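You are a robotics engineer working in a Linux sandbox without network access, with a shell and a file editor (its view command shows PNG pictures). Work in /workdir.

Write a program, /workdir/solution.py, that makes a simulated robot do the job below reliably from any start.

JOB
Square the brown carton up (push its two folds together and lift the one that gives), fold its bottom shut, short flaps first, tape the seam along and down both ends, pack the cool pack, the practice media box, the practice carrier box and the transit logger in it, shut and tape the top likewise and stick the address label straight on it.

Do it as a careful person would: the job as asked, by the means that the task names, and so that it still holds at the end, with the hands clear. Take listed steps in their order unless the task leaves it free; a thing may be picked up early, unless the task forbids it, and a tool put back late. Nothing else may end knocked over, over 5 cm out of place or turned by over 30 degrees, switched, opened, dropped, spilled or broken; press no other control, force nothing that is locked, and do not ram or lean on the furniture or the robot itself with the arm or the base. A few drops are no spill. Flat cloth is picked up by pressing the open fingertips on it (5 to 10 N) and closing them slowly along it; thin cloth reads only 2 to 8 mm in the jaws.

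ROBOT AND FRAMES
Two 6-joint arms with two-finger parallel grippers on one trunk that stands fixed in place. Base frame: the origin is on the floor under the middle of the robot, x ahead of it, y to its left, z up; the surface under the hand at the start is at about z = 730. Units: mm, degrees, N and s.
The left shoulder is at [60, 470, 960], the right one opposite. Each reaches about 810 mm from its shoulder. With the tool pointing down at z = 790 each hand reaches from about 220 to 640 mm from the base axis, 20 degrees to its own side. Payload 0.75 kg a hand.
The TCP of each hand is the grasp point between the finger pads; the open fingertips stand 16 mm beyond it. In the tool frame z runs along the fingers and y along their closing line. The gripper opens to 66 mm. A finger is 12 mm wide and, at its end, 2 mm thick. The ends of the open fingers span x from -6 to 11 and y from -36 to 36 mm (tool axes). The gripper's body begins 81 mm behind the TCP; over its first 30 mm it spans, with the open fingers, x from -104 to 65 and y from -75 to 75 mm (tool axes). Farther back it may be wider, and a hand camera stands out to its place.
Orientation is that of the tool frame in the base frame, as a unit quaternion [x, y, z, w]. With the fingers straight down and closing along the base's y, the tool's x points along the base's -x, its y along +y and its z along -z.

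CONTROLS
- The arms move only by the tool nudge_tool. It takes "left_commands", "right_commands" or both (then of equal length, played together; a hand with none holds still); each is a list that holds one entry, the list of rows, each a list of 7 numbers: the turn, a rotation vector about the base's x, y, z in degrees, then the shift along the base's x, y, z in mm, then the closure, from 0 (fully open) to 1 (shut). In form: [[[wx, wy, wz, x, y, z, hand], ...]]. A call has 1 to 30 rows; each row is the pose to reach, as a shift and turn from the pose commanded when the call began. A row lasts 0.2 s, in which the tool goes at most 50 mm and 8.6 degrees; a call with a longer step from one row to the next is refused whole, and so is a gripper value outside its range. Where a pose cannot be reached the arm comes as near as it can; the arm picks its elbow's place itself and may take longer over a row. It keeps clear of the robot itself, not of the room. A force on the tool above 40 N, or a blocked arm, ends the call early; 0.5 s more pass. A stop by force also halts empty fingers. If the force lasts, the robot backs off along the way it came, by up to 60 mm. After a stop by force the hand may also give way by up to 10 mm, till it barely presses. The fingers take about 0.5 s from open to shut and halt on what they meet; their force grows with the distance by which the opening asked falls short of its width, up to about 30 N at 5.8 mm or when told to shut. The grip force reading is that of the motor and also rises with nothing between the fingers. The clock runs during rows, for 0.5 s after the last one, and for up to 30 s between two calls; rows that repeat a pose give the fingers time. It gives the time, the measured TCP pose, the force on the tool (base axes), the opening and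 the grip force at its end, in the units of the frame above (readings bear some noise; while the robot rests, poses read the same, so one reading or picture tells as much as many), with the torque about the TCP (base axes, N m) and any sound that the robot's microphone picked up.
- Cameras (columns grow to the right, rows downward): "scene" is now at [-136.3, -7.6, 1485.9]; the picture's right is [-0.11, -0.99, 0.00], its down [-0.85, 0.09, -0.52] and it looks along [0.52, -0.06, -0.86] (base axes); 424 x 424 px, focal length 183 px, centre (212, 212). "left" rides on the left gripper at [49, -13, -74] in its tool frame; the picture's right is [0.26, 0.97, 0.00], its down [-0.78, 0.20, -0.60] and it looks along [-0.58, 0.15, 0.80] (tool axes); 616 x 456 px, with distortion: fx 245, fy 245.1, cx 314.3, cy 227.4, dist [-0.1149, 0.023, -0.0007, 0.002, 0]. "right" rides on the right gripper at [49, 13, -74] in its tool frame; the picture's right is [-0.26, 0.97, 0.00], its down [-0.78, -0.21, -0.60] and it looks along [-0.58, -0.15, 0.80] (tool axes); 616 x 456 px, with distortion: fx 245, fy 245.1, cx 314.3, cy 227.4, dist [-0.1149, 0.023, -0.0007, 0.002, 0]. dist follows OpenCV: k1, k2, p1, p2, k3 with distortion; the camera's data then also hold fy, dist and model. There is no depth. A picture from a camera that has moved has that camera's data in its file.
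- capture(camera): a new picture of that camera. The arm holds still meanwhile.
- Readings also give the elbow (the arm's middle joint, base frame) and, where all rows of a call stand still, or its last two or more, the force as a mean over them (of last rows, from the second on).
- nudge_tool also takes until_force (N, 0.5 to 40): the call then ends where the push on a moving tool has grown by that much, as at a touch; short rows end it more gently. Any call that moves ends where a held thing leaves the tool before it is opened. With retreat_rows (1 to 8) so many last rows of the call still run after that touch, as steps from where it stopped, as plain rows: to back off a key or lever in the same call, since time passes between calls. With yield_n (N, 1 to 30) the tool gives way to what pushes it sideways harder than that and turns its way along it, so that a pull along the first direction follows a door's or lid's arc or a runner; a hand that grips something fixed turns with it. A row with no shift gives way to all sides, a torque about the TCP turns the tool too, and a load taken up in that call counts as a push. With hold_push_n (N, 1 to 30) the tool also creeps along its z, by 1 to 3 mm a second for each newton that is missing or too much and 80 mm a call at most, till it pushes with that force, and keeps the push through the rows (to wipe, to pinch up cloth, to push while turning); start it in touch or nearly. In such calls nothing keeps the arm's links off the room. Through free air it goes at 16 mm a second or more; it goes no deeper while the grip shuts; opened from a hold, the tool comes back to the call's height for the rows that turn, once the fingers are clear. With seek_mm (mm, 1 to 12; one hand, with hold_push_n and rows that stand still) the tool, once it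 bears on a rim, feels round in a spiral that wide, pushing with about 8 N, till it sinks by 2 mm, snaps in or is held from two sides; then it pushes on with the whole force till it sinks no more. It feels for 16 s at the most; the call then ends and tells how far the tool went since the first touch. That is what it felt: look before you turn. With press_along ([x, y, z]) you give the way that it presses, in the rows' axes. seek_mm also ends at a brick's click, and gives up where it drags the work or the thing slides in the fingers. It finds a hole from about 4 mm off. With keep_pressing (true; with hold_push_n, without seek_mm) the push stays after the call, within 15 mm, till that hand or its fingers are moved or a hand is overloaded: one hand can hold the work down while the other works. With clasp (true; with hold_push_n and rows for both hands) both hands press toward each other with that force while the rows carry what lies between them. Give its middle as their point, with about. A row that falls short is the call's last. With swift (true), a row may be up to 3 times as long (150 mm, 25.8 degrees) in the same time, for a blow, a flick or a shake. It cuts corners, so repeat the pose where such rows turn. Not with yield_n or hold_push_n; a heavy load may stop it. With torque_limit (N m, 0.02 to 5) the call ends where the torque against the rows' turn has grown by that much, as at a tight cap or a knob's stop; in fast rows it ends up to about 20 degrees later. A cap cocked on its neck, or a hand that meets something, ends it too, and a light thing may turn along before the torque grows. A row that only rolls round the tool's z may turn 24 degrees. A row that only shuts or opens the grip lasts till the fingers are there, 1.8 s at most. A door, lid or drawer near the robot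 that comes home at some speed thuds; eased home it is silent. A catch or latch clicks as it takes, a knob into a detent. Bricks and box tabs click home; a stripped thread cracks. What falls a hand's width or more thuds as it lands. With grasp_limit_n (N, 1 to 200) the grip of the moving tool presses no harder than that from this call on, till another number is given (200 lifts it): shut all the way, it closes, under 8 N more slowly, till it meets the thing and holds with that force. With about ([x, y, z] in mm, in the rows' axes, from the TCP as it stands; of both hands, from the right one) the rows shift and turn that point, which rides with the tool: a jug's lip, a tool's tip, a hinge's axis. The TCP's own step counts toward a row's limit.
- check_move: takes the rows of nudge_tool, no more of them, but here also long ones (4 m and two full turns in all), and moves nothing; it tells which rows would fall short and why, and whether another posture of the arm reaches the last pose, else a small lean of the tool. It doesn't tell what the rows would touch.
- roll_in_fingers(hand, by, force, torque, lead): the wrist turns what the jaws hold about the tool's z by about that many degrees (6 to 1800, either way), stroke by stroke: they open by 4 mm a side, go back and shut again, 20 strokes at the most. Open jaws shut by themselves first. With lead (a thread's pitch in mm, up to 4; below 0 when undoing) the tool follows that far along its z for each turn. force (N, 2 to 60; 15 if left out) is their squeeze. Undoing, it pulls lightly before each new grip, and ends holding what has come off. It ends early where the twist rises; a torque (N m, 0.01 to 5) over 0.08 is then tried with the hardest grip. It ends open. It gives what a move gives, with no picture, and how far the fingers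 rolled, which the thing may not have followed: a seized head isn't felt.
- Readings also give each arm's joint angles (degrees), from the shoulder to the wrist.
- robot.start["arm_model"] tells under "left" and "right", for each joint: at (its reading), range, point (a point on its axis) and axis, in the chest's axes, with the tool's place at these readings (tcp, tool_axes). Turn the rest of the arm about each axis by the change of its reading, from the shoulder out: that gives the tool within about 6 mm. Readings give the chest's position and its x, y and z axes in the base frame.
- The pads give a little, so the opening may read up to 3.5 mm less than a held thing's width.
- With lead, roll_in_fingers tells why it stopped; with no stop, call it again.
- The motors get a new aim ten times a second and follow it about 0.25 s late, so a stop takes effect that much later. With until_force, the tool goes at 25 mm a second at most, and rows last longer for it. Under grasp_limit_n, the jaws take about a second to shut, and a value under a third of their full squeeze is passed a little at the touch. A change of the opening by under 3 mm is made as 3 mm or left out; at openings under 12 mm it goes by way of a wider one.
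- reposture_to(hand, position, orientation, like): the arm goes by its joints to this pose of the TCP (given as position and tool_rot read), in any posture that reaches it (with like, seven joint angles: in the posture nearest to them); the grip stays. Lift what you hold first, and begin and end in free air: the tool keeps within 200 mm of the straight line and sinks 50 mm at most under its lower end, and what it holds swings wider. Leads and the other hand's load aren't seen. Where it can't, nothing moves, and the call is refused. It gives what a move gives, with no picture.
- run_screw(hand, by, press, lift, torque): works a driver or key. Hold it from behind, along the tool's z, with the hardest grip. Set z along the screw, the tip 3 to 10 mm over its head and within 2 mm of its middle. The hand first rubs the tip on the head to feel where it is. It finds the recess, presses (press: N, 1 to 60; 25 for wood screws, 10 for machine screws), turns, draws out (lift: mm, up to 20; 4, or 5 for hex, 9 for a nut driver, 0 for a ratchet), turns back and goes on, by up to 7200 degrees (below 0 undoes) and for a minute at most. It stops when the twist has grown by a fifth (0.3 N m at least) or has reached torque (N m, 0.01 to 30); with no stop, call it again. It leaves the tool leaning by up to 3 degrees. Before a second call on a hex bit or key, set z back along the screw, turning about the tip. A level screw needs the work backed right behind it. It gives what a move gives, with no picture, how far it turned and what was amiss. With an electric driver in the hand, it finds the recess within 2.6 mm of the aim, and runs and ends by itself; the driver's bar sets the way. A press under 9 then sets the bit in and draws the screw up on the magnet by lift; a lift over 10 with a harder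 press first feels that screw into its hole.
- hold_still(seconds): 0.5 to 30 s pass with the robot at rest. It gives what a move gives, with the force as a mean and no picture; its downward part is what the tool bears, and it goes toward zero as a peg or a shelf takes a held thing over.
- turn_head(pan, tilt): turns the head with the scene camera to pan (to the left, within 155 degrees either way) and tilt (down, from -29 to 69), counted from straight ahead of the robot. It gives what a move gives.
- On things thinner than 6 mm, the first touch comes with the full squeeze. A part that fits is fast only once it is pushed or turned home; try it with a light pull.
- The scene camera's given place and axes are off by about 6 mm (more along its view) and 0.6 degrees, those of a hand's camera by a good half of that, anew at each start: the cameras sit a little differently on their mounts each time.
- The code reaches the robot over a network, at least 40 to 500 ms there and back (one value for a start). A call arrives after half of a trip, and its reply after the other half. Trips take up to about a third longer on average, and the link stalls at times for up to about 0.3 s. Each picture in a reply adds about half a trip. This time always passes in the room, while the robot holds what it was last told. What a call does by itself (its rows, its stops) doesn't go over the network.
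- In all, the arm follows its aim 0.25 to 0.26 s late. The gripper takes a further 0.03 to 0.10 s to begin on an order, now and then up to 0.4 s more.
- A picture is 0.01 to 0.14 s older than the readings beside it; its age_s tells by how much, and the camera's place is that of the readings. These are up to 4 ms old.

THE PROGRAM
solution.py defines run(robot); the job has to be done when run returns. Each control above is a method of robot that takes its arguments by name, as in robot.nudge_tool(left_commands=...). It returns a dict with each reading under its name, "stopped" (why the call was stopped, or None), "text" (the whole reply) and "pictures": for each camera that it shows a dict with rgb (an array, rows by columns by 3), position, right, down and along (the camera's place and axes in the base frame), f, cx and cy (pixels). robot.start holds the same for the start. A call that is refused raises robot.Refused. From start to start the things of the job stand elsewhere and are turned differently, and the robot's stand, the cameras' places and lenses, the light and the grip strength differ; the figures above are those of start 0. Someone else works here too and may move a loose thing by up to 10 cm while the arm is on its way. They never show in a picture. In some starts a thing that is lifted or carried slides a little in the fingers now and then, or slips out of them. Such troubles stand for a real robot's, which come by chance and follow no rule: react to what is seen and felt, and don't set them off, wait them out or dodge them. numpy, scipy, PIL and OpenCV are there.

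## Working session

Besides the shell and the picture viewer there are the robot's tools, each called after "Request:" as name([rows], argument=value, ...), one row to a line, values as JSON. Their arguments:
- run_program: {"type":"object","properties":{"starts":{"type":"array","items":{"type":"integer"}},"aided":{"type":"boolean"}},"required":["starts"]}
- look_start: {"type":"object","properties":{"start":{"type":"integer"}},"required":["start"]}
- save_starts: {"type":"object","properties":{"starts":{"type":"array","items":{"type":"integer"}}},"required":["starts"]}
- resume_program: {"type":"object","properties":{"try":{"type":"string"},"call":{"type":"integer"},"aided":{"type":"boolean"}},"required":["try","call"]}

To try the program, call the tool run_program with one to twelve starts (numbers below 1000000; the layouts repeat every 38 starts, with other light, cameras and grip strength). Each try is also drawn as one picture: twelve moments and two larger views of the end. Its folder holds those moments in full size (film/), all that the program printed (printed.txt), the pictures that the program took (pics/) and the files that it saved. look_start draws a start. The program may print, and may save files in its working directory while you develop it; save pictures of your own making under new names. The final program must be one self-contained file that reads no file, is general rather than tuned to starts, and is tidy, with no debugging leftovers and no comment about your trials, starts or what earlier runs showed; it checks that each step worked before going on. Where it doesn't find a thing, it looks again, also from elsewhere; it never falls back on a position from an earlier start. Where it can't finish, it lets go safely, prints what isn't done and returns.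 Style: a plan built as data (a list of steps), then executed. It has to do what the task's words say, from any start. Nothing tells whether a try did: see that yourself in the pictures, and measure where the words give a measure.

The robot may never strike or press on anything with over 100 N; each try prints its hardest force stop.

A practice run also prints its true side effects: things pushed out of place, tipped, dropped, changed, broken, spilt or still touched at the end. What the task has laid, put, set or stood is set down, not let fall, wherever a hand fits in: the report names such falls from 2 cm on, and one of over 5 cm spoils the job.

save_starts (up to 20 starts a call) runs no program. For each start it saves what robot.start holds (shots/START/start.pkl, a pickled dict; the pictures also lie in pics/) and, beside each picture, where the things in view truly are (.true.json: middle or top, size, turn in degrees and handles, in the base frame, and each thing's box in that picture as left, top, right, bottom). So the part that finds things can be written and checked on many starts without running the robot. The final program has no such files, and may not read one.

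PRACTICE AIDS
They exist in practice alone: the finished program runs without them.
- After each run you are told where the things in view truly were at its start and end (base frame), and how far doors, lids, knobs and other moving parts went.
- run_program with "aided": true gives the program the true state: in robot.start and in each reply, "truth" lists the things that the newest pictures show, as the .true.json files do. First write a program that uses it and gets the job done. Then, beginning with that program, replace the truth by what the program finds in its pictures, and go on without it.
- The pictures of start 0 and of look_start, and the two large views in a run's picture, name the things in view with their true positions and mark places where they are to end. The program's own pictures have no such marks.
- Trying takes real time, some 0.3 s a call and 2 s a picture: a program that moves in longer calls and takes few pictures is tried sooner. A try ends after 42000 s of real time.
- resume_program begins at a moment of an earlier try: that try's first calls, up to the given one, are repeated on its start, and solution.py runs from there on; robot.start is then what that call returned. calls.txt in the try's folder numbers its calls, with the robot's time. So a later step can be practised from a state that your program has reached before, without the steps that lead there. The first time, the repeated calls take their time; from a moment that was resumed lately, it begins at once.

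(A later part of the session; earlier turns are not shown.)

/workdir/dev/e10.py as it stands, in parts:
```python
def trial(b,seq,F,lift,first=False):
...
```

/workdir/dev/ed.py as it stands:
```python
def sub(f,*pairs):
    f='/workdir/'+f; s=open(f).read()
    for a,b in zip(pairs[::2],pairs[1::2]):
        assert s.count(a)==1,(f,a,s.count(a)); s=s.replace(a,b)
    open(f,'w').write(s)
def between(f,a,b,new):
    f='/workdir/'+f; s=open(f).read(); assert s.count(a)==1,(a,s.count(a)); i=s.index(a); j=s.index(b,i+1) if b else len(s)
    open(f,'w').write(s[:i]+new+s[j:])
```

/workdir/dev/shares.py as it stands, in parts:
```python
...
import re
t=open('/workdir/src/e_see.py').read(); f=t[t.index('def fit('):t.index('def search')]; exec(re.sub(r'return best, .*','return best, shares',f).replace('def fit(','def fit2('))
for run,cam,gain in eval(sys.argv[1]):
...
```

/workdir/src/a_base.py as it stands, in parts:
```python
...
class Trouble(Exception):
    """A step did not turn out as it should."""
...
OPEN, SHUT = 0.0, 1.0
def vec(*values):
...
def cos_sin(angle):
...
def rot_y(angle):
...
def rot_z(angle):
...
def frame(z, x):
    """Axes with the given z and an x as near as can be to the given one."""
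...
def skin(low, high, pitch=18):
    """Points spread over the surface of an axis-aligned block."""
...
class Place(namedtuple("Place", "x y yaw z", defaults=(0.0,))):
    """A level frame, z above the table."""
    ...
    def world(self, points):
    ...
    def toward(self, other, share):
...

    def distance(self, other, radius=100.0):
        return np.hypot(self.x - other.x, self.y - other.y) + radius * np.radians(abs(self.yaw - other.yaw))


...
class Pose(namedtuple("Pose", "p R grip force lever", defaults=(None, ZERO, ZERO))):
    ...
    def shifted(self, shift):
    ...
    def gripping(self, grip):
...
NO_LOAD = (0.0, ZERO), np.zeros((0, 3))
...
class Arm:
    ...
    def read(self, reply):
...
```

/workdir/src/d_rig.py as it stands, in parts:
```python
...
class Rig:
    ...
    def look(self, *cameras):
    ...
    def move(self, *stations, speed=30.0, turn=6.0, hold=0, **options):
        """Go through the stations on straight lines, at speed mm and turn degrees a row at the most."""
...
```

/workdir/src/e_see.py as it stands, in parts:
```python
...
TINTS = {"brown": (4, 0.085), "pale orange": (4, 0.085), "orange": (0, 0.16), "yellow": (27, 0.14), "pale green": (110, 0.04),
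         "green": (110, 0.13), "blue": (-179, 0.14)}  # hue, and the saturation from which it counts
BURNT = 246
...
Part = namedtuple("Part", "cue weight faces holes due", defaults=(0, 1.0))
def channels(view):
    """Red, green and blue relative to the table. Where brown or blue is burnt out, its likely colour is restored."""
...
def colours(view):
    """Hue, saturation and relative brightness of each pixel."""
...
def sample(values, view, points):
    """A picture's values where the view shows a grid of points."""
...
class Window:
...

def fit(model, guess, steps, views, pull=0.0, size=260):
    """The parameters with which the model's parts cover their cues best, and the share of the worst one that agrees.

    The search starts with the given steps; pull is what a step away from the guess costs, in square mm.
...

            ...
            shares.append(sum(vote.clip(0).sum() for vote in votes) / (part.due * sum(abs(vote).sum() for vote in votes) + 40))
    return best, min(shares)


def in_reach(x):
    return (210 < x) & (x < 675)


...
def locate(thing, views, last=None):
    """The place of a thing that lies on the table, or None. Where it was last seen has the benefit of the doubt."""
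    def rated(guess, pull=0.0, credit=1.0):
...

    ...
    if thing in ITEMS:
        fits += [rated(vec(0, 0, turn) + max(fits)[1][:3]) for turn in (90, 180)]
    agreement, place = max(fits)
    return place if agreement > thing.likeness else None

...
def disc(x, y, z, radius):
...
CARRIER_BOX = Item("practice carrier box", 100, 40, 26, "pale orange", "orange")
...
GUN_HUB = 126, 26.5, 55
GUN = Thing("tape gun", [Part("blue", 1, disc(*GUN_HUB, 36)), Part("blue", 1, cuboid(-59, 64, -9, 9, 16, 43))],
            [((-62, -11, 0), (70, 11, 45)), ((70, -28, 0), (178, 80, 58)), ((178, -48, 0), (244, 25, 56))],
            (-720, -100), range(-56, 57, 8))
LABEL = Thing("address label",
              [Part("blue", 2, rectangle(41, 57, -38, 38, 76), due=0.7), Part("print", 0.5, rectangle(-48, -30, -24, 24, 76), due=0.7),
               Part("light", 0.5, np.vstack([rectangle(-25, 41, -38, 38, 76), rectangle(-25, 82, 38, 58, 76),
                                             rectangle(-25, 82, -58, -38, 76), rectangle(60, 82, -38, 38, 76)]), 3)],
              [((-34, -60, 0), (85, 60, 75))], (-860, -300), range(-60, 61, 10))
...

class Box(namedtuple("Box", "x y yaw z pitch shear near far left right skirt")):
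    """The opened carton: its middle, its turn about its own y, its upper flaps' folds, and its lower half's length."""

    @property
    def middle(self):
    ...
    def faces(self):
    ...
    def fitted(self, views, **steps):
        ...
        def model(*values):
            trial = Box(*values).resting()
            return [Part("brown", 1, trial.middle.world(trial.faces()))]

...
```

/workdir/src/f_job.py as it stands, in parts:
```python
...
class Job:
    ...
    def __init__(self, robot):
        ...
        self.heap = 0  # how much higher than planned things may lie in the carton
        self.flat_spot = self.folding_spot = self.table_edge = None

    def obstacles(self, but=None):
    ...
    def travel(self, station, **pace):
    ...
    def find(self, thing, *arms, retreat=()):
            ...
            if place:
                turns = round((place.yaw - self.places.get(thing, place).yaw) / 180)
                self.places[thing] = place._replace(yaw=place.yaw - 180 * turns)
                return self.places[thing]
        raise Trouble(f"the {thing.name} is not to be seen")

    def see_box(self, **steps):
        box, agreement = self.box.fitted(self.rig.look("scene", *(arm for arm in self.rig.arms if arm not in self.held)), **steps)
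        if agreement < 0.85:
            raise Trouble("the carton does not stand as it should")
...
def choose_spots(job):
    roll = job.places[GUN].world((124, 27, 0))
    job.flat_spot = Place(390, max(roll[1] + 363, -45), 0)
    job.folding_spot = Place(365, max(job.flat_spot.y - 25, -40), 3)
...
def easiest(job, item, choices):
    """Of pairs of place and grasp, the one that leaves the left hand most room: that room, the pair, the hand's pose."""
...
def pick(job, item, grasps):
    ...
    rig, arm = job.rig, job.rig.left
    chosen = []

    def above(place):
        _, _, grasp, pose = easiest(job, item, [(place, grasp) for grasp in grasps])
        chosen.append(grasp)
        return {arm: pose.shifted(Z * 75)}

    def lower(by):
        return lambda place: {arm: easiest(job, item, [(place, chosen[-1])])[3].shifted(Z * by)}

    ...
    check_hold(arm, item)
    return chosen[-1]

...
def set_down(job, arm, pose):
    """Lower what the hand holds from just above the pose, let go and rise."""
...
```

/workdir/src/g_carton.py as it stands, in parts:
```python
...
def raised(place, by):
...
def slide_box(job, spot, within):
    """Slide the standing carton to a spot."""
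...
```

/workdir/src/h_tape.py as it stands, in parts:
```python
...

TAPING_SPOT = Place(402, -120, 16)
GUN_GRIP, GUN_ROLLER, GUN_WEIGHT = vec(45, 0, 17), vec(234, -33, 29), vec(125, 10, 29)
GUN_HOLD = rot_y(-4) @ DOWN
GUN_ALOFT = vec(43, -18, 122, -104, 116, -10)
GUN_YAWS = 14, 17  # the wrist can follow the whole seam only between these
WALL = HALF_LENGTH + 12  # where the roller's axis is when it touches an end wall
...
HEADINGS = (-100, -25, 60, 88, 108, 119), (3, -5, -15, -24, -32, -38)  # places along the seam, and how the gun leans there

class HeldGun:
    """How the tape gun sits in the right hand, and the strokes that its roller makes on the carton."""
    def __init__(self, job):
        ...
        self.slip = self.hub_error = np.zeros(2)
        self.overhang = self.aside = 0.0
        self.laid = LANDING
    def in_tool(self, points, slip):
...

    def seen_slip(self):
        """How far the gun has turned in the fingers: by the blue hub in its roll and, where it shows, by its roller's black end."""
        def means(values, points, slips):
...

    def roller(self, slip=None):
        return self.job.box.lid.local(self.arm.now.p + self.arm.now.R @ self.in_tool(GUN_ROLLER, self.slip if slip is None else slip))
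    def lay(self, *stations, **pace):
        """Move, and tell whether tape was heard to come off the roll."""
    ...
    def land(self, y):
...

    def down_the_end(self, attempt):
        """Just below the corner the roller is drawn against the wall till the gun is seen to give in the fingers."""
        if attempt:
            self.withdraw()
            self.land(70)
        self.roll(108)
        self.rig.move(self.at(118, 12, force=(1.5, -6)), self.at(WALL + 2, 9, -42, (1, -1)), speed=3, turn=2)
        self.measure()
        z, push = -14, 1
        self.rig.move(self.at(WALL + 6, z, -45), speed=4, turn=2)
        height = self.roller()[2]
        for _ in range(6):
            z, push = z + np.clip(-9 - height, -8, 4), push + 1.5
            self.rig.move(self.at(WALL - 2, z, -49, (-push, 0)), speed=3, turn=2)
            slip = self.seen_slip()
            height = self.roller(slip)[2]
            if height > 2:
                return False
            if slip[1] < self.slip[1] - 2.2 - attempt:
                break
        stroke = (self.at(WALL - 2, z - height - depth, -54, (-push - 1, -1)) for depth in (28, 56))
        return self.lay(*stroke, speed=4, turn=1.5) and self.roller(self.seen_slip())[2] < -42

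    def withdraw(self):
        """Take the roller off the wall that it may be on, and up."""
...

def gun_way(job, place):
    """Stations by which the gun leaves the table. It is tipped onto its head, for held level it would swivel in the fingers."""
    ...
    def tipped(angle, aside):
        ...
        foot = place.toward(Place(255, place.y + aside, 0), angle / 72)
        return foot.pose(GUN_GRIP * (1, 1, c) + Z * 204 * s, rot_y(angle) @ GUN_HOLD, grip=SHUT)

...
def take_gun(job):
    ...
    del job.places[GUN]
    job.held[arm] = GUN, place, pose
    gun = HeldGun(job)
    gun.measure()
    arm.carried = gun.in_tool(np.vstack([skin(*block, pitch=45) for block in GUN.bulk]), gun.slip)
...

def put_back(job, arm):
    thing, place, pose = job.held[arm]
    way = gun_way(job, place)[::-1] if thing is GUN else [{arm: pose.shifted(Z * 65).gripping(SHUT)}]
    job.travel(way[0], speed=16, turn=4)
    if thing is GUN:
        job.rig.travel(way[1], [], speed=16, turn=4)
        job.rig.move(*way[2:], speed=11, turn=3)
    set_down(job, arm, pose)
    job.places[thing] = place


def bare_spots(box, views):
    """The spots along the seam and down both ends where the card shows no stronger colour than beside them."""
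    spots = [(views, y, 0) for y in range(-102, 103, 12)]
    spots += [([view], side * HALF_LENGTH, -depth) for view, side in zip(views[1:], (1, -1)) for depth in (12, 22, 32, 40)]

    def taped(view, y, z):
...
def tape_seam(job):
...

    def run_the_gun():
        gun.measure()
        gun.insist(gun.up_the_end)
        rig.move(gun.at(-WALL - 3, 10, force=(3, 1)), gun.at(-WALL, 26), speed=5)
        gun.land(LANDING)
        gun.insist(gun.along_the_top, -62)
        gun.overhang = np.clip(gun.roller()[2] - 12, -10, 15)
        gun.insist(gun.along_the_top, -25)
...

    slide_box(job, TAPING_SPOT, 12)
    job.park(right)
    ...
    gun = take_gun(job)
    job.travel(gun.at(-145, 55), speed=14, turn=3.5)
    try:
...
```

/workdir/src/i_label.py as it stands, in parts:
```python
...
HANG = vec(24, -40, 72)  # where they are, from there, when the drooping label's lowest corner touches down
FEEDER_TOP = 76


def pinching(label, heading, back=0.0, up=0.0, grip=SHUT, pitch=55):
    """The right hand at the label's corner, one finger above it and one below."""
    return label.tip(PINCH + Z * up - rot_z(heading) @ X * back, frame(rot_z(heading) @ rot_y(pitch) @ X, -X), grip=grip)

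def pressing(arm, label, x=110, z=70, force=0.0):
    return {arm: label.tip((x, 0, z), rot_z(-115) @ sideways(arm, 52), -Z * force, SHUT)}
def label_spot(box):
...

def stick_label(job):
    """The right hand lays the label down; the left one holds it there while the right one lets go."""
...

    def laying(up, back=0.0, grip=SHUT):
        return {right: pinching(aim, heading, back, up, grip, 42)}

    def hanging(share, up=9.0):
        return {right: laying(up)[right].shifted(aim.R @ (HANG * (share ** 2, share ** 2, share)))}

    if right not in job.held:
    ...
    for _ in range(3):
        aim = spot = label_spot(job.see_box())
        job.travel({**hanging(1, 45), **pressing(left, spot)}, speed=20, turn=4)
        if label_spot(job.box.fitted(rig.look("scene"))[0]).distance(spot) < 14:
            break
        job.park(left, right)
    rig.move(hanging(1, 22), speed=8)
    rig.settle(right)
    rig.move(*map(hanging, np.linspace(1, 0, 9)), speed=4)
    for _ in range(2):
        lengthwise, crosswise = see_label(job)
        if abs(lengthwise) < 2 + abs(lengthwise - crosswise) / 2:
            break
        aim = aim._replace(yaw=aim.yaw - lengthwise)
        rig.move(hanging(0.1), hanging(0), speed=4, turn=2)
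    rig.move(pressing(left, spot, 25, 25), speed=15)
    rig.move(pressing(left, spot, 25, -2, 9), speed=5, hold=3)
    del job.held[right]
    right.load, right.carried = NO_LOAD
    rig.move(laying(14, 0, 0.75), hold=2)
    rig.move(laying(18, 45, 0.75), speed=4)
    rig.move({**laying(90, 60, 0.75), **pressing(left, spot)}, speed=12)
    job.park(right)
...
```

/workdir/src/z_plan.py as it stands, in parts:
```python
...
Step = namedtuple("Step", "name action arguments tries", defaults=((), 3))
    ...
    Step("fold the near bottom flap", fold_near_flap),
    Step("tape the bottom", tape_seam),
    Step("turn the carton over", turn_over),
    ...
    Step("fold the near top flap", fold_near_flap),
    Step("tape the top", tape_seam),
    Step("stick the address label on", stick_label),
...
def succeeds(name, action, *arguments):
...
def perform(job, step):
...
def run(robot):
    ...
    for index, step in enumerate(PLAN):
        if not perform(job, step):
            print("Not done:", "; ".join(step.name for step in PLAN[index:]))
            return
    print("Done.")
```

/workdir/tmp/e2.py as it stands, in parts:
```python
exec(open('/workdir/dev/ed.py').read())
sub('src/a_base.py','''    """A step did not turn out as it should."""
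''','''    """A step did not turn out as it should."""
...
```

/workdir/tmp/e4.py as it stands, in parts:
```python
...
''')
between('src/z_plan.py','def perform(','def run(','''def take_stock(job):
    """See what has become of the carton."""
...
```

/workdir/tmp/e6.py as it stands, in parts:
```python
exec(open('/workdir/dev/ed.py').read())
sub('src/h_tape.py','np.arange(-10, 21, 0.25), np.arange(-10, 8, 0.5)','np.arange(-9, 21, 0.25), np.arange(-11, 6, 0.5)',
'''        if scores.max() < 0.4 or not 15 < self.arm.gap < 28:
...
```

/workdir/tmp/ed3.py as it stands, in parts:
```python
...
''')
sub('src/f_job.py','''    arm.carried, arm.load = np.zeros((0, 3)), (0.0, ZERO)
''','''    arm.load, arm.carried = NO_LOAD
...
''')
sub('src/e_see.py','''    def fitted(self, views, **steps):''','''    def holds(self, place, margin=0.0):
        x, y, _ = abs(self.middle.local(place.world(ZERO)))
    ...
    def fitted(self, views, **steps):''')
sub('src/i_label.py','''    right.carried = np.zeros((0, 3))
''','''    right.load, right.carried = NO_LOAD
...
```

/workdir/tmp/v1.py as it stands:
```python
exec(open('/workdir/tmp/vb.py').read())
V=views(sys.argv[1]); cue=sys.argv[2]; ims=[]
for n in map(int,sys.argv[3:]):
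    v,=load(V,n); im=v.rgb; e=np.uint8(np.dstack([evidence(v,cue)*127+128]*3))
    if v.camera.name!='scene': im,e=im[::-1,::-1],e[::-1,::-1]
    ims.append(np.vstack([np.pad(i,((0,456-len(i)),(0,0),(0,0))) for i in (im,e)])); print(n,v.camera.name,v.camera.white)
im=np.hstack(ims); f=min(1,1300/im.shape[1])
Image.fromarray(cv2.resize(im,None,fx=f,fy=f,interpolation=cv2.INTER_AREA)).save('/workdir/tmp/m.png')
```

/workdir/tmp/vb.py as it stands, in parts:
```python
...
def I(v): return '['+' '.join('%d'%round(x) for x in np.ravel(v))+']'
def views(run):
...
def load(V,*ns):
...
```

```bash
cd /workdir && cat > tmp/e1.py <<'EOF'
exec(open('dev/ed.py').read())
f='src/h_tape.py'
sub(f,'TAPING_SPOT = Place(402, -120, 16)','TAPING_SPOT = Place(405, -120, 18.5)',
'GUN_YAWS = 14, 17  # the wrist can follow the whole seam only between these','GUN_YAWS = 17, 19  # the arm gets to the first end with this at most, and to the last with that at least',
'self.overhang = self.aside = 0.0','self.overhang = self.aside = self.steering = 0.0',
'''class HeldGun:''','''def warmth(view):
    """For each pixel: 1 where it is reddish, like the tape, and -1 where it is bluish, like the gun."""
    r, g, b = channels(view)
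    return np.clip((r - b) / (r + g + b + 0.05) / 0.15, -1, 1)


class HeldGun:''')
between(f,'    def seen_slip(self):','    def roller(self, slip=None):','''    def means(self, values, view, points, slips):
        placed = np.array([self.in_tool(points, slip) for slip in slips]) @ self.arm.now.R.T + self.arm.now.p
        return sample(values, view, placed).mean(1)

    def seen_overhang(self):
        """How far the gun has slid forward in the fingers, by where its handle seems to end."""
        view, = self.rig.look(self.arm)
        values, xs = warmth(view), np.arange(30, 150)
        along = [self.means(values, view, np.array([(x, y, 43) for y in (-2, 1, 4)]), [(0, 0)])[0] for x in xs]
        return max((xs[np.cumsum(along).argmin()] - 66) / 2.2, -5)

    def seen_slip(self):
        """How far the gun has turned in the fingers: by the hub in its roll and, where it shows, by its roller's black end."""
        view, = self.rig.look(self.arm)
        slips = np.mgrid[-24:22, -12:12:0.5].reshape(2, -1).T
        roll, hub = (self.means(warmth(view), view, np.vstack([disc(*GUN_HUB, radius)[0] for radius in radii]), slips)
                     for radii in ((39, 43, 47), (25, 29, 33)))
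        if (roll - hub).max() < 0.2 or not 15 < self.arm.gap < 28:
            raise Trouble("the tape gun has slipped")
        rough, level = slips[(roll - hub).argmax()], colours(view)[2]
        darkness = 1 - level / (cv2.morphologyEx(level, cv2.MORPH_CLOSE, np.ones((21, 1))) + 0.03)
        errors = self.hub_error + np.mgrid[-4:4.1:0.25, -5:5.1:0.5].reshape(2, -1).T
        scores = self.means(darkness, view, GUN_ROLLER + skin((-8, -9, 25), (8, 9, 25), 4), rough + errors)
        if scores.max() < 0.55:
            return rough + self.hub_error
        self.hub_error = 0.7 * self.hub_error + 0.3 * errors[scores.argmax()]
        return rough + errors[scores.argmax()]

    def measure(self, rolling=False):
        """A roller that bears on the card does not skid. The hand follows it till the gun is upright, and then steers it."""
        pitch, twist = self.seen_slip()
        self.slip = np.clip(pitch, min(self.slip[0], -1), max(self.slip[0], 2)) if rolling else pitch, twist
        self.steering = np.clip(self.roller((pitch, twist))[0] - self.aside - 2, -12, 3) if rolling else self.steering / 2

    def at(self, y, z, heading=None, force=(0, 0)):
        """The roller at y along the seam and z above it, the gun's head turned from straight down toward y."""
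        c, s = cos_sin(np.interp(y, *HEADINGS) if heading is None else heading)
        lid, righting = self.job.box.lid, rot_y(np.clip(self.slip[0], -1, 6) - self.slip[0])
        first, last = min(GUN_YAWS[0] - lid.yaw, 0), max(GUN_YAWS[1] - lid.yaw, 0)
        yaw = np.interp(y, (-115, -90, 85, 112), (first, self.steering, self.steering, last)) if heading is None else last
        R = rot_z(yaw) @ frame(-X, (0, s, -c)) @ righting @ GUN_HOLD
        return {self.arm: lid.pose((self.aside, y, z), R, self.in_tool(GUN_ROLLER, self.slip), (0, *force), SHUT)}

''')
between(f,'    def down_the_end(self, attempt):','    def withdraw(self):','''    def down_the_end(self, attempt):
        """Just below the corner the roller is drawn against the wall till the tape takes or the gun gives in the fingers."""
        if attempt:
            self.withdraw()
            self.land(70)
        self.roll(108)
        self.rig.move(self.at(118, 12, force=(1.5, -6)), self.at(WALL + 2, 9, -42, (1, -1)), speed=3, turn=2)
        self.measure()
        self.rig.move(self.at(WALL + 6, -14, -62), speed=4, turn=2)
        self.measure()
        y, z, height = WALL, -14, self.roller()[2]
        for push in np.arange(2.5, 9.6):
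            z += np.clip(-10 - height, -8, 4)
            taken = self.lay(self.at(y - 2, z, -64, (-push, 0)), speed=3, turn=2)
            slip = self.seen_slip()
            y, height = np.clip(self.roller()[1], WALL - 16, WALL), self.roller(slip)[2]
            if height > 2:
                return False
            if push > 4 and (taken or slip[1] < self.slip[1] - 5):
                break
        stroke = (self.at(y - 3, z - height - depth, -62, (-push - 0.5 - attempt / 2, -1)) for depth in (28, 56))
        return self.lay(*stroke, speed=4, turn=1.5) and self.roller(self.seen_slip())[2] < -42

''')
sub(f,'def gun_way(job, place):','def gun_way(job, place, overhang=0.0):',
'foot.pose(GUN_GRIP * (1, 1, c) + Z * 204 * s,','foot.pose(GUN_GRIP * (1, 1, c) + Z * 204 * s + overhang * vec(-c, 0, s),',
'''    job.held[arm] = GUN, place, pose
    gun = HeldGun(job)
''','''    job.held[arm] = GUN, place, pose
    gun = job.gun = HeldGun(job)
''')
between(f,'def put_back(job, arm):','def bare_spots(','''def put_back(job, arm):
    thing, place, pose = job.held[arm]
    if thing is GUN:
        place = place.toward(job.gun_home, 25 / max(place.distance(job.gun_home), 25))
        pose = place.pose(GUN_GRIP - X * job.gun.overhang, GUN_HOLD, grip=pose.grip)
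        aloft, low, *tipping = gun_way(job, place, job.gun.overhang)[::-1]
        job.travel(aloft, speed=16, turn=4)
        job.rig.travel(low, [], speed=16, turn=4)
        job.rig.move(*tipping, speed=11, turn=3)
    else:
        job.travel({arm: pose.shifted(Z * 65).gripping(SHUT)}, speed=16, turn=4)
    set_down(job, arm, pose)
    job.places[thing] = place


''')
sub(f,'''    def run_the_gun():
        gun.measure()
''','''    def run_the_gun():
        gun.overhang = gun.seen_overhang()
        if gun.overhang > 16:
            raise Trouble("the tape gun has slid in the fingers")
        gun.measure()
''','gun.overhang = np.clip(gun.roller()[2] - 12, -10, 15)','gun.overhang += np.clip(gun.roller()[2] - 12, -10, 10)',
'job.travel(gun.at(-145, 55), speed=14, turn=3.5)','job.travel(gun.at(-150, 70), speed=14, turn=3.5)')
sub('src/f_job.py','''        self.flat_spot = self.folding_spot = self.table_edge = None
''','''        self.flat_spot = self.folding_spot = self.table_edge = self.gun_home = self.gun = None
''','''    roll = job.places[GUN].world((124, 27, 0))
''','''    job.gun_home = job.places[GUN]
    roll = job.gun_home.world(GUN_HUB)
''')
sub('src/e_see.py','"green": (110, 0.13), "blue": (-179, 0.14)}','"green": (110, 0.13), "blue": (-179, 0.14), "shiny blue": (-179, 0.08)}',
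'[Part("blue", 1, disc(*GUN_HUB, 36))','[Part("shiny blue", 1, disc(*GUN_HUB, 36))',
'''"x y yaw z pitch shear near far left right skirt")):
    """The opened carton: its middle, its turn about its own y, its upper flaps' folds, and its lower half's length."""
''','''"x y yaw z pitch shear near far left right skirt brown", defaults=(1.0,))):
    """The opened carton: its middle, its turn about its own y, its upper flaps' folds, its lower half's length, its share of brown."""
''','return [Part("brown", 1, trial.middle.world(trial.faces()))]','return [Part("brown", 1, trial.middle.world(trial.faces()), due=self.brown)]')
sub('src/i_label.py','''    del job.held[right]
    right.load''','''    del job.held[right]
    job.box = job.box._replace(brown=0.7)
    right.load''',
'''        aim = spot = label_spot(job.see_box())
''','''        spot = label_spot(job.see_box())
        aim = spot._replace(yaw=spot.yaw - LABEL_SWING)
''','FEEDER_TOP = 76','LABEL_SWING = 3  # degrees by which it turns as it is laid down\nFEEDER_TOP = 76',
'if abs(lengthwise) < 2 + abs(lengthwise - crosswise) / 2:','if abs(lengthwise) < 1.5 + abs(lengthwise - crosswise) / 8:')
sub('src/z_plan.py','Step("tape the bottom", tape_seam)','Step("tape the bottom", tape_seam, tries=5)','Step("tape the top", tape_seam)','Step("tape the top", tape_seam, tries=5)')
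EOF
python3 tmp/e1.py; grep -n "^88[0-9] \|^87[0-9] " runs/102_start1/calls.txt | cut -c1-60 | grep capture | tail -4;  python3 tmp/v1.py 102_start1 brown 886 887 888; sed -n '/== 17 /,$p' runs/102_start1/log.txt | head -24 | grep box | cut -c1-90 | grep "^  box"
```

```text
884:884 1301.7 s capture
886:886 1303.8 s capture
887:887 1304.2 s capture
888:888 1304.6 s capture
886 scene [178. 177. 166.]
887 left [178. 176. 162.]
888 right [199. 204. 195.]
  box [361 28 1 52] s2 [48 53 90 87] 0.98 T[362 31 2 52] p-90 r0 s-0 bt46 ft50 lt87 rt86
  box [363 30 1 52] s2 [48 53 90 87] 0.97 T[362 31 2 52] p-90 r0 s-0 bb90 fb90 lb89 rb89 b
  box [411 -121 19 52] s2 [48 53 90 87] 0.98 T[411 -117 19 52] p-90 r0 s-0 bb90 fb90 lb89 
  box [412 -121 19 52] s2 [48 53 90 87] 0.98 T[411 -117 19 52] p-90 r0 s-0 bt46 ft50 lt87 
  box [412 -115 19 52] s2 [48 53 90 87] 0.86 T[411 -117 19 52] p-90 r0 s-0 bb90 fb90 lb89 
  box [409 -120 19 52] s2 [48 53 90 87] 0.98 T[410 -116 19 52] p-90 r0 s-0 bb90 fb90 lb89 
  box [409 -121 19 52] s2 [48 53 90 87] 0.98 T[410 -117 19 52] p-90 r-0 s-0 bt46 ft50 lt87
```

View /workdir/tmp/m.png

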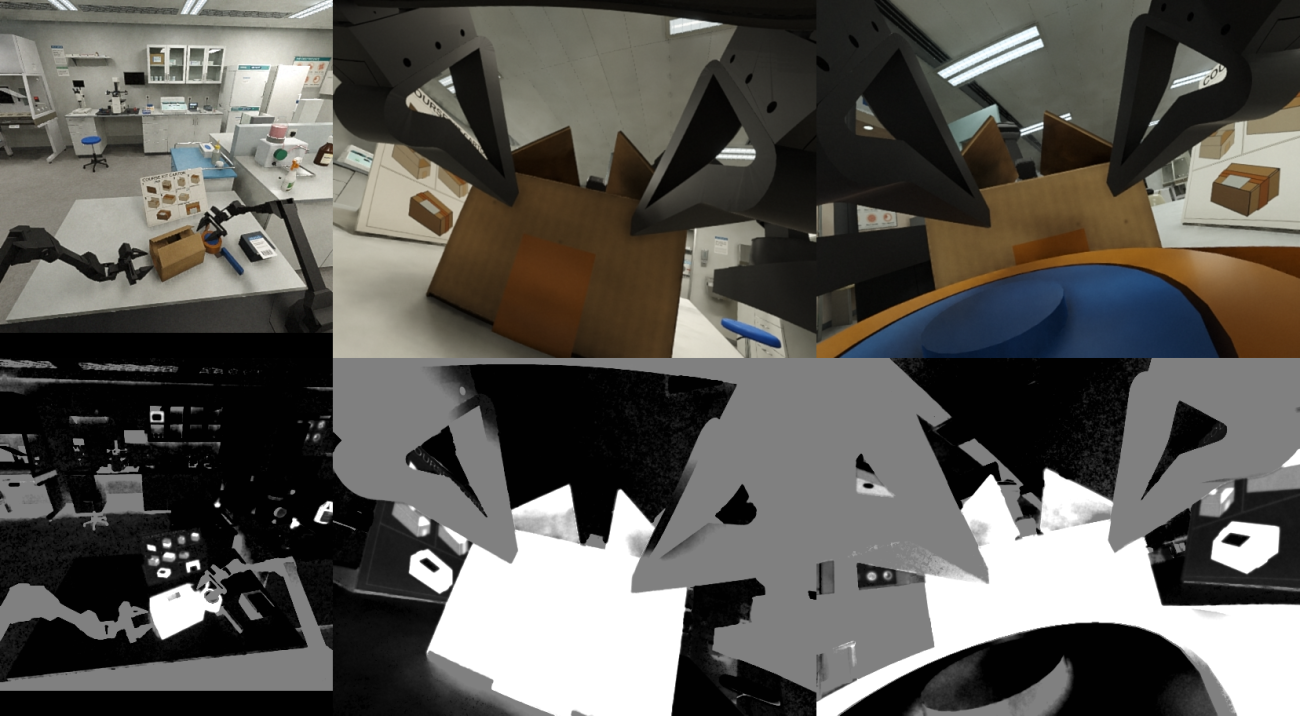

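```bash
cd /workdir && cat > tmp/e1.py <<'EOF'
exec(open('dev/ed.py').read())
sub('src/h_tape.py','Place(405, -120, 18.5)','Place(403, -120, 18)','slide_box(job, TAPING_SPOT, 12)','slide_box(job, TAPING_SPOT, 20)')
sub('src/f_job.py','if agreement < 0.85:','if agreement < 0.78:')
EOF
python3 tmp/e1.py; sed -n '/^frame/,$p' runs/102_start8/log.txt | head -24 | cut -c1-330; grep capture runs/102_start8/calls.txt | sed -n '15,24p' | cut -d' ' -f1 | tr '\n' ' '
```

```text
frame 0.3495949452745132 [2.8 0.6 0. ] flat carton[295 33 9][2 -3] tape gun[350 -356 0][3 -4] dress label[273 -507 -20][-1 -3] cool pack[432 390 371][5 -4] e media box[265 434 132][3 -2] carrier box[330 261 222][-16 19] nsit logger[489 133 129][3 -4]
== 1 open the flat carton call 26 clock 40 23:29:26
27 44 t pick:1048 l[331 261 84]e[0 1 -1]g54 r[362 -474 252]e[0 0 0]  
  find practice carrier box [330 260 222] T[346 242 42 13 0]
30 46 m pick:1048 l[330 259 42]e[0 -1 0]g54 r[362 -474 252]e[0 0 0]  
33 49 m pick:1048 l[330 260 85]e[0 -1 0]g54 r[362 -474 252]e[0 0 0]  
34 51 t pick:1048 l[415 258 273]e[1 1 0] r[362 -474 252]e[0 0 0]  
  find practice carrier box [330 260 222] T[346 242 42 13 0]
37 55 t pick:1048 l[329 259 86]e[-1 -2 1]g54 r[362 -474 252]e[0 0 0]  
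  find practice carrier box [330 260 221] T[346 242 42 13 0]
40 58 m pick:1048 l[329 258 41]e[-1 -2 -1]g54 r[362 -474 252]e[0 0 0]  
43 60 m pick:1048 l[329 259 85]e[0 -2 0]g54 r[362 -474 252]e[0 0 0]  
44 63 t pick:1048 l[415 257 272]e[0 0 -1] r[362 -474 252]e[0 0 0]  
  find practice carrier box [330 261 221] T[346 242 42 13 0]
47 66 t pick:1048 l[331 261 86]e[1 0 1]g54 r[362 -474 252]e[0 0 0]  
49 66 m pick:1048 l[331 261 86]e[1 0 1]g54 r[362 -474 252]e[0 0 0]  
50 70 t pick:1048 l[414 258 272]e[-1 1 -1] r[362 -474 252]e[0 0 0]  
  find practice carrier box [330 260 221] T[346 242 42 13 0]
53 74 t pick:1048 l[331 258 86]e[1 -1 1]g54 r[362 -474 252]e[0 0 0]  
  find practice carrier box [330 260 221] T[346 242 42 13 0]
56 76 m pick:1048 l[330 258 42]e[1 -1 0]g54 r[362 -474 252]e[0 0 0]  
59 79 m pick:1048 l[329 259 85]e[0 -1 0]g54 r[362 -474 252]e[0 0 0]  
60 81 t pick:1048 l[414 257 273]e[0 1 0] r[362 -474 252]e[0 0 0]  
  find practice carrier box [330 260 221] T[346 242 42 13 0]
23 24 25 28 29 31 32 35 36 38 
```

```bash
cd /workdir && grep -c "Place(403, -120, 18)" src/h_tape.py; python3 tmp/v1.py 102_start8 orange 35 36 29 32; cat dev/expo.py | head -30
```

```text
1
35 scene [189. 184. 171.]
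36 left [328.  301.9 269.8]
29 left [328.  301.9 269.8]
32 left [328.  301.9 269.8]
exec(open('/workdir/tmp/vb.py').read())
import json
def truth(s):
    T={}
    for f in sorted(glob.glob(f'/workdir/shots/{s}/pics/*.true.json')):
        for t in json.load(open(f))['things']: T.setdefault(t['name'],t)
    P=lambda n,d=0:vec(*T[n]['centre'][:2],T[n]['yaw']+d); g=T.get('blue tape gun',dict(handles=[[395,-366]],yaw=5)); t=T['brown carton inside']
    out={i:P(i.name) for i in ITEMS}; out[GUN]=vec(*g['handles'][0][:2],g['yaw']); out[LABEL]=P('address label',90)
    out[FLAT]=vec(*Place(*t['top'][:2],t['yaw']+90).world((45,0,0))[:2],t['yaw']+90); return out
def calibrated(run,cam,gain):
    V=views(run); vs=load(V,*[n for n,v in V.items() if v.who[0]=='survey'][:17]); cams={n:Camera(n,Arm(n) if n!='scene' else None) for n in('left','right','scene')}
    G={v.camera.name:gain*170/table_colour(v).mean() for v in vs[-3:]}
    for v in vs:
        c=v.camera=cams[v.camera.name]; v.given=Pose(v.p,v.R)
        if c.arm: v.read_joints=c.arm.joints(v.now); v.given=Pose((v.p-v.now.p)@v.now.R,v.now.R.T@v.R)
        if c.name in cam: v.rgb=(v.rgb*G[c.name]).clip(0,255).astype(np.uint8)
    r=calibrate(list(cams.values()),vs); print('cal %.2f'%r,cams['left'].arm.encoder_error,cams['right'].arm.encoder_error)
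    for v in vs[-3:]: v.camera.white=table_colour(v)
    return vs[-3:]
for run,cam,gain in eval(sys.argv[1]):
    vs=calibrated(run,cam,gain); T=truth(run.split('start')[1])
    out=[]
    for t in (FLAT,GUN,LABEL,*ITEMS):
        use=[vs[0],vs[2 if t in(GUN,LABEL) else 1]]; p=locate(t,use)
        if p: d=vec(*p[:3])-T[t]; d[2]=(d[2]+90)%180-90; a=fit(t.model,p[:3],(1,1,1),use,size=170)[1]
        out.append('%s%d'%(I(d),a*100) if p else 'NONE')
    print(run[9:],cam[0],gain,*out,flush=True)
```

View /workdir/tmp/m.png

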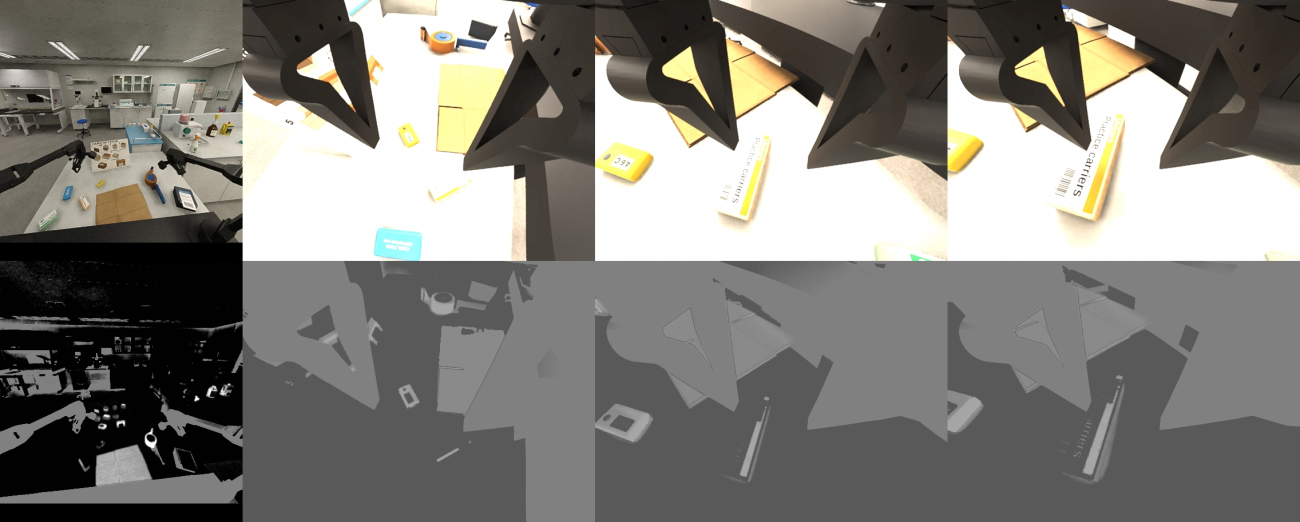

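```bash
cd /workdir && cat > tmp/l1.py <<'EOF'
exec(open('/workdir/tmp/vb.py').read())
import inspect as ins
src=open('/workdir/src/e_see.py').read(); i=src.index('def fit('); j=src.index('def in_reach')
exec(src[i:j].replace('return best, min(shares)','print("   ",I(guess),I(best),"%.0f"%top,I(np.array(shares)*100)); return best, min(shares)'))
V=views('102_start8')
for ns in ((35,36),(28,29),(31,32)):
    vs=load(V,*ns); print(ns); print(locate(CARRIER_BOX,vs,Place(330,260,222))); print(' true'); fit(CARRIER_BOX.model,(346,242,42),(5,5,5),vs,size=170)
EOF
python3 tmp/l1.py
```

```text
(35, 36)
    [668 -16 180] [690 -17 180] 64 [30 37 43 36]
    [648 96 336] [646 96 338] 69 [42 30 49 35]
    [644 156 252] [636 144 240] 24 [12 12 55 36]
    [352 236 48] [350 236 44] 274 [57 75 79 37]
    [668 -52 336] [686 -71 321] 86 [48 55 25 49]
    [330 260 222] [329 260 222] 280 [57 64 82 38]
    [329 260 312] [353 247 327] -142 [6 15 64 64]
    [329 260 402] [349 265 382] -89 [0 5 52 80]
Place(x=np.float64(329.4), y=np.float64(260.0), yaw=np.float64(222.0), z=0.0)
 true
    [346 242 42] [349 236 43] 277 [58 75 78 38]
(28, 29)
    [636 136 252] [636 139 250] 24 [15 12 54 37]
    [664 88 348] [673 83 363] 57 [18 17 53 26]
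    [668 -16 180] [690 -16 180] 63 [24 26 44 25]
    [668 -52 336] [660 -54 354] 49 [9 15 53 30]
    [324 256 216] [325 255 221] 327 [78 63 78 37]
    [330 260 222] [331 260 221] 334 [87 63 77 36]
    [331 260 311] [316 238 311] -116 [4 19 77 42]
    [331 260 401] [324 272 400] -152 [0 4 88 21]
Place(x=np.float64(330.6), y=np.float64(260.0), yaw=np.float64(221.4), z=0.0)
 true
    [346 242 42] [348 236 43] 340 [85 78 75 42]
(31, 32)
    [668 -16 180] [690 -16 180] 64 [26 26 45 26]
    [636 136 252] [637 138 252] 23 [16 14 51 37]
    [664 88 348] [673 83 363] 56 [18 17 53 26]
    [668 -52 336] [655 -54 355] 53 [7 14 57 28]
    [672 184 192] [669 185 193] 54 [8 16 54 29]
    [330 260 222] [325 255 222] 202 [88 59 71 18]
    [325 255 312] [320 234 313] -36 [5 22 73 39]
    [325 255 402] [250 255 402] 130 [0 0 87 0]
None
 true
    [346 242 42] [350 237 43] 369 [91 79 68 61]
```

```bash
cd /workdir && cat > tmp/e1.py <<'EOF'
exec(open('dev/ed.py').read())
sub('src/a_base.py','''    def distance(self, other, radius=100.0):
        return np.hypot(self.x - other.x, self.y - other.y) + radius * np.radians(abs(self.yaw - other.yaw))
''','''    def aligned(self, other):
        """Turned by half turns, to lie most like the other."""
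        return self._replace(yaw=self.yaw - 180 * round((self.yaw - other.yaw) / 180))

    def distance(self, other):
        return np.hypot(self.x - other.x, self.y - other.y) + 100 * np.radians(abs(self.aligned(other).yaw - other.yaw))
''')
sub('src/f_job.py','''                turns = round((place.yaw - self.places.get(thing, place).yaw) / 180)
                self.places[thing] = place._replace(yaw=place.yaw - 180 * turns)
                return self.places[thing]
''','''                self.places[thing] = place
                return place
''','''    chosen = []

    def above(place):
        _, _, grasp, pose = easiest(job, item, [(place, grasp) for grasp in grasps])
        chosen.append(grasp)
''','''    first = grasp = None

    def above(place):
        nonlocal first, grasp
        _, first, grasp, pose = easiest(job, item, [(place, choice) for choice in grasps])
''','[(place, chosen[-1])])[3]','[(place.aligned(first), grasp)])[3]','return chosen[-1]','return grasp')
sub('src/e_see.py','''        fits += [rated(vec(0, 0, turn) + max(fits)[1][:3]) for turn in (90, 180)]
''','''        lookalikes = (90, 0), (180, 0), (180, 0.75 * thing.width)  # across, the other way round, and that about its stripe
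        fits += [rated((*place.world(Y * aside)[:2], place.yaw + turn))
                 for place in filter(None, (max(fits)[1], last)) for turn, aside in lookalikes]
''')
sub('src/i_label.py','''def stick_label(job):''','''def return_label(job):
    """If the label is still in the hand, lay it back on its feeder."""
    rig, arm = job.rig, job.rig.right
    if arm in job.held and job.held[arm][0] is LABEL:
        _, place, heading = job.held.pop(arm)
        feeder = raised(place, FEEDER_TOP)
        way = [{arm: hanging(feeder, heading, share)} for share in np.linspace(1, 0, 9)]
        job.travel({arm: hanging(feeder, heading, 1, 45)}, speed=20, turn=4)
        rig.move(*way, speed=5)
        arm.load, arm.carried = NO_LOAD
        rig.move(*({arm: pinching(feeder, heading, back, up, 0.75)} for back, up in ((0, 14), (45, 18), (45, 120))), speed=6)


def stick_label(job):''',
'''def pressing(arm, label''','''def hanging(label, heading, share, up=9.0):
    """The hand on its way to lay the label down, with so much of that way still to go."""
    return pinching(label, heading, 0, up).shifted(label.R @ (HANG * (share ** 2, share ** 2, share)))


def pressing(arm, label''',
'grip=SHUT, pitch=55):\n    """The right','grip=SHUT, pitch=42):\n    """The right',
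'''    def laying(up, back=0.0, grip=SHUT):
        return {right: pinching(aim, heading, back, up, grip, 42)}

    def hanging(share, up=9.0):
        return {right: laying(up)[right].shifted(aim.R @ (HANG * (share ** 2, share ** 2, share)))}
''','''    def laying(share, up=9.0):
        return {right: hanging(aim, heading, share, up)}

    def leaving(back, up):
        return {right: pinching(aim, heading, back, up, 0.75)}
''','job.travel({**hanging(1, 45), **pressing','job.travel({**laying(1, 45), **pressing','rig.move(hanging(1, 22), speed=8)','rig.move(laying(1, 22), speed=8)',
'*map(hanging, np','*map(laying, np','rig.move(hanging(0.1), hanging(0),','rig.move(laying(0.1), laying(0),',
'laying(14, 0, 0.75)','leaving(0, 14)','laying(18, 45, 0.75)','leaving(45, 18)','laying(90, 60, 0.75)','leaving(60, 90)')
sub('src/z_plan.py','''        if not perform(job, step):
''','''        if not perform(job, step):
            succeeds("putting the label back", return_label, job)
            succeeds("standing back", stand_back, job)
''')
EOF
python3 tmp/e1.py; grep -n "distance(.*, [0-9]" src/*.py; cat >> dev/dry_more.py <<'EOF'
HeldGun.seen_overhang=lambda s:3
_at=HeldGun.roller
EOF
for D in 8,2,2 0,8,-3 12,-8,5; do D=$D SLIP=-1 timeout 500 python3 dev/dry.py "[3]" 2>&1 | cut -c1-170 | grep -v -E "elbow|level|set_down|spread|pack" | tr '\n' ';'; echo; done
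```

```text
src/h_tape.py:206:        place = place.toward(job.gun_home, 25 / max(place.distance(job.gun_home), 25))
3 926; ;take_gun:198 r margin 3:2 n1;take_gun:199 r margin 3:2 n1;put_back:210 r margin 3:2 n1;turn_over:224 r tape 3:2 n1;turn_over:227 r tape 3:2 n1;fold_near_flap:371 r box 3:6 n1;slide_box:206 r tape 3:2 n1;slide_box:207 l margin 3:2 n1;slide_box:207 r tape 3:2 n1;take_label:62 r address 3:3 n1;
3 924; ;take_gun:198 r margin 3:3 n1;take_gun:199 r margin 3:3 n1;put_back:210 r margin 3:2 n1;turn_over:224 r tape 3:2 n1;turn_over:227 r tape 3:2 n1;fold_near_flap:371 r box 3:6 n1;slide_box:206 r tape 3:2 n1;slide_box:207 r tape 3:2 n1;take_label:62 r address 3:3 n1;
3 929; ;take_gun:198 r margin 3:2 n1;take_gun:199 r margin 3:2 n1;put_back:210 r margin 3:2 n1;turn_over:224 r tape 3:2 n1;turn_over:227 r tape 3:2 n1;fold_near_flap:371 r box 3:6 n1;slide_box:205 l margin 3:0 n1;slide_box:206 l margin 3:0 n1;slide_box:206 r tape 3:2 n1;slide_box:207 l margin 3:0 n1;slide_box:207 r tape 3:2 n1;tape_seam:264 l margin 3:2 n1;take_label:62 r address 3:3 n1;
```

```bash
cd /workdir && ls src dev && wc -l src/*.py && python3 src/mk.py dev WATCH=up_the_end,down_the_end,cut,withdraw,stick_label && wc solution.py
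```

```text
dev:
addon.py
ba.py
ba2.py
ba3.py
cam.py
col.py
crop.py
dr.py
dry.py
dry_more.py
dw.py
e1.py
e10.py
e2.py
e3.py
e4.py
e5.py
e6.py
e7.py
e8.py
e9.py
ed.py
expo.py
fake.py
fw.py
gs.py
kin.py
lay.py
lg.sh
lib.py
lib0.py
mf.py
mk.sh
mont.py
plot.py
r.py
s1.py
s2.py
s3.py
s4.py
servo.py
shares.py
sq.py
t.py
t2.py
tp.sh
tq.sh
x_buckle.py
x_label.py
x_twist.py

src:
a_base.py
c_cal.py
d_rig.py
e_see.py
f_job.py
g_carton.py
h_tape.py
i_label.py
mk.py
z_plan.py
  286 src/a_base.py
  138 src/c_cal.py
  160 src/d_rig.py
  313 src/e_see.py
  252 src/f_job.py
  377 src/g_carton.py
  282 src/h_tape.py
  141 src/i_label.py
    9 src/mk.py
   88 src/z_plan.py
 2046 total
  2156  12379 103346 solution.py
```

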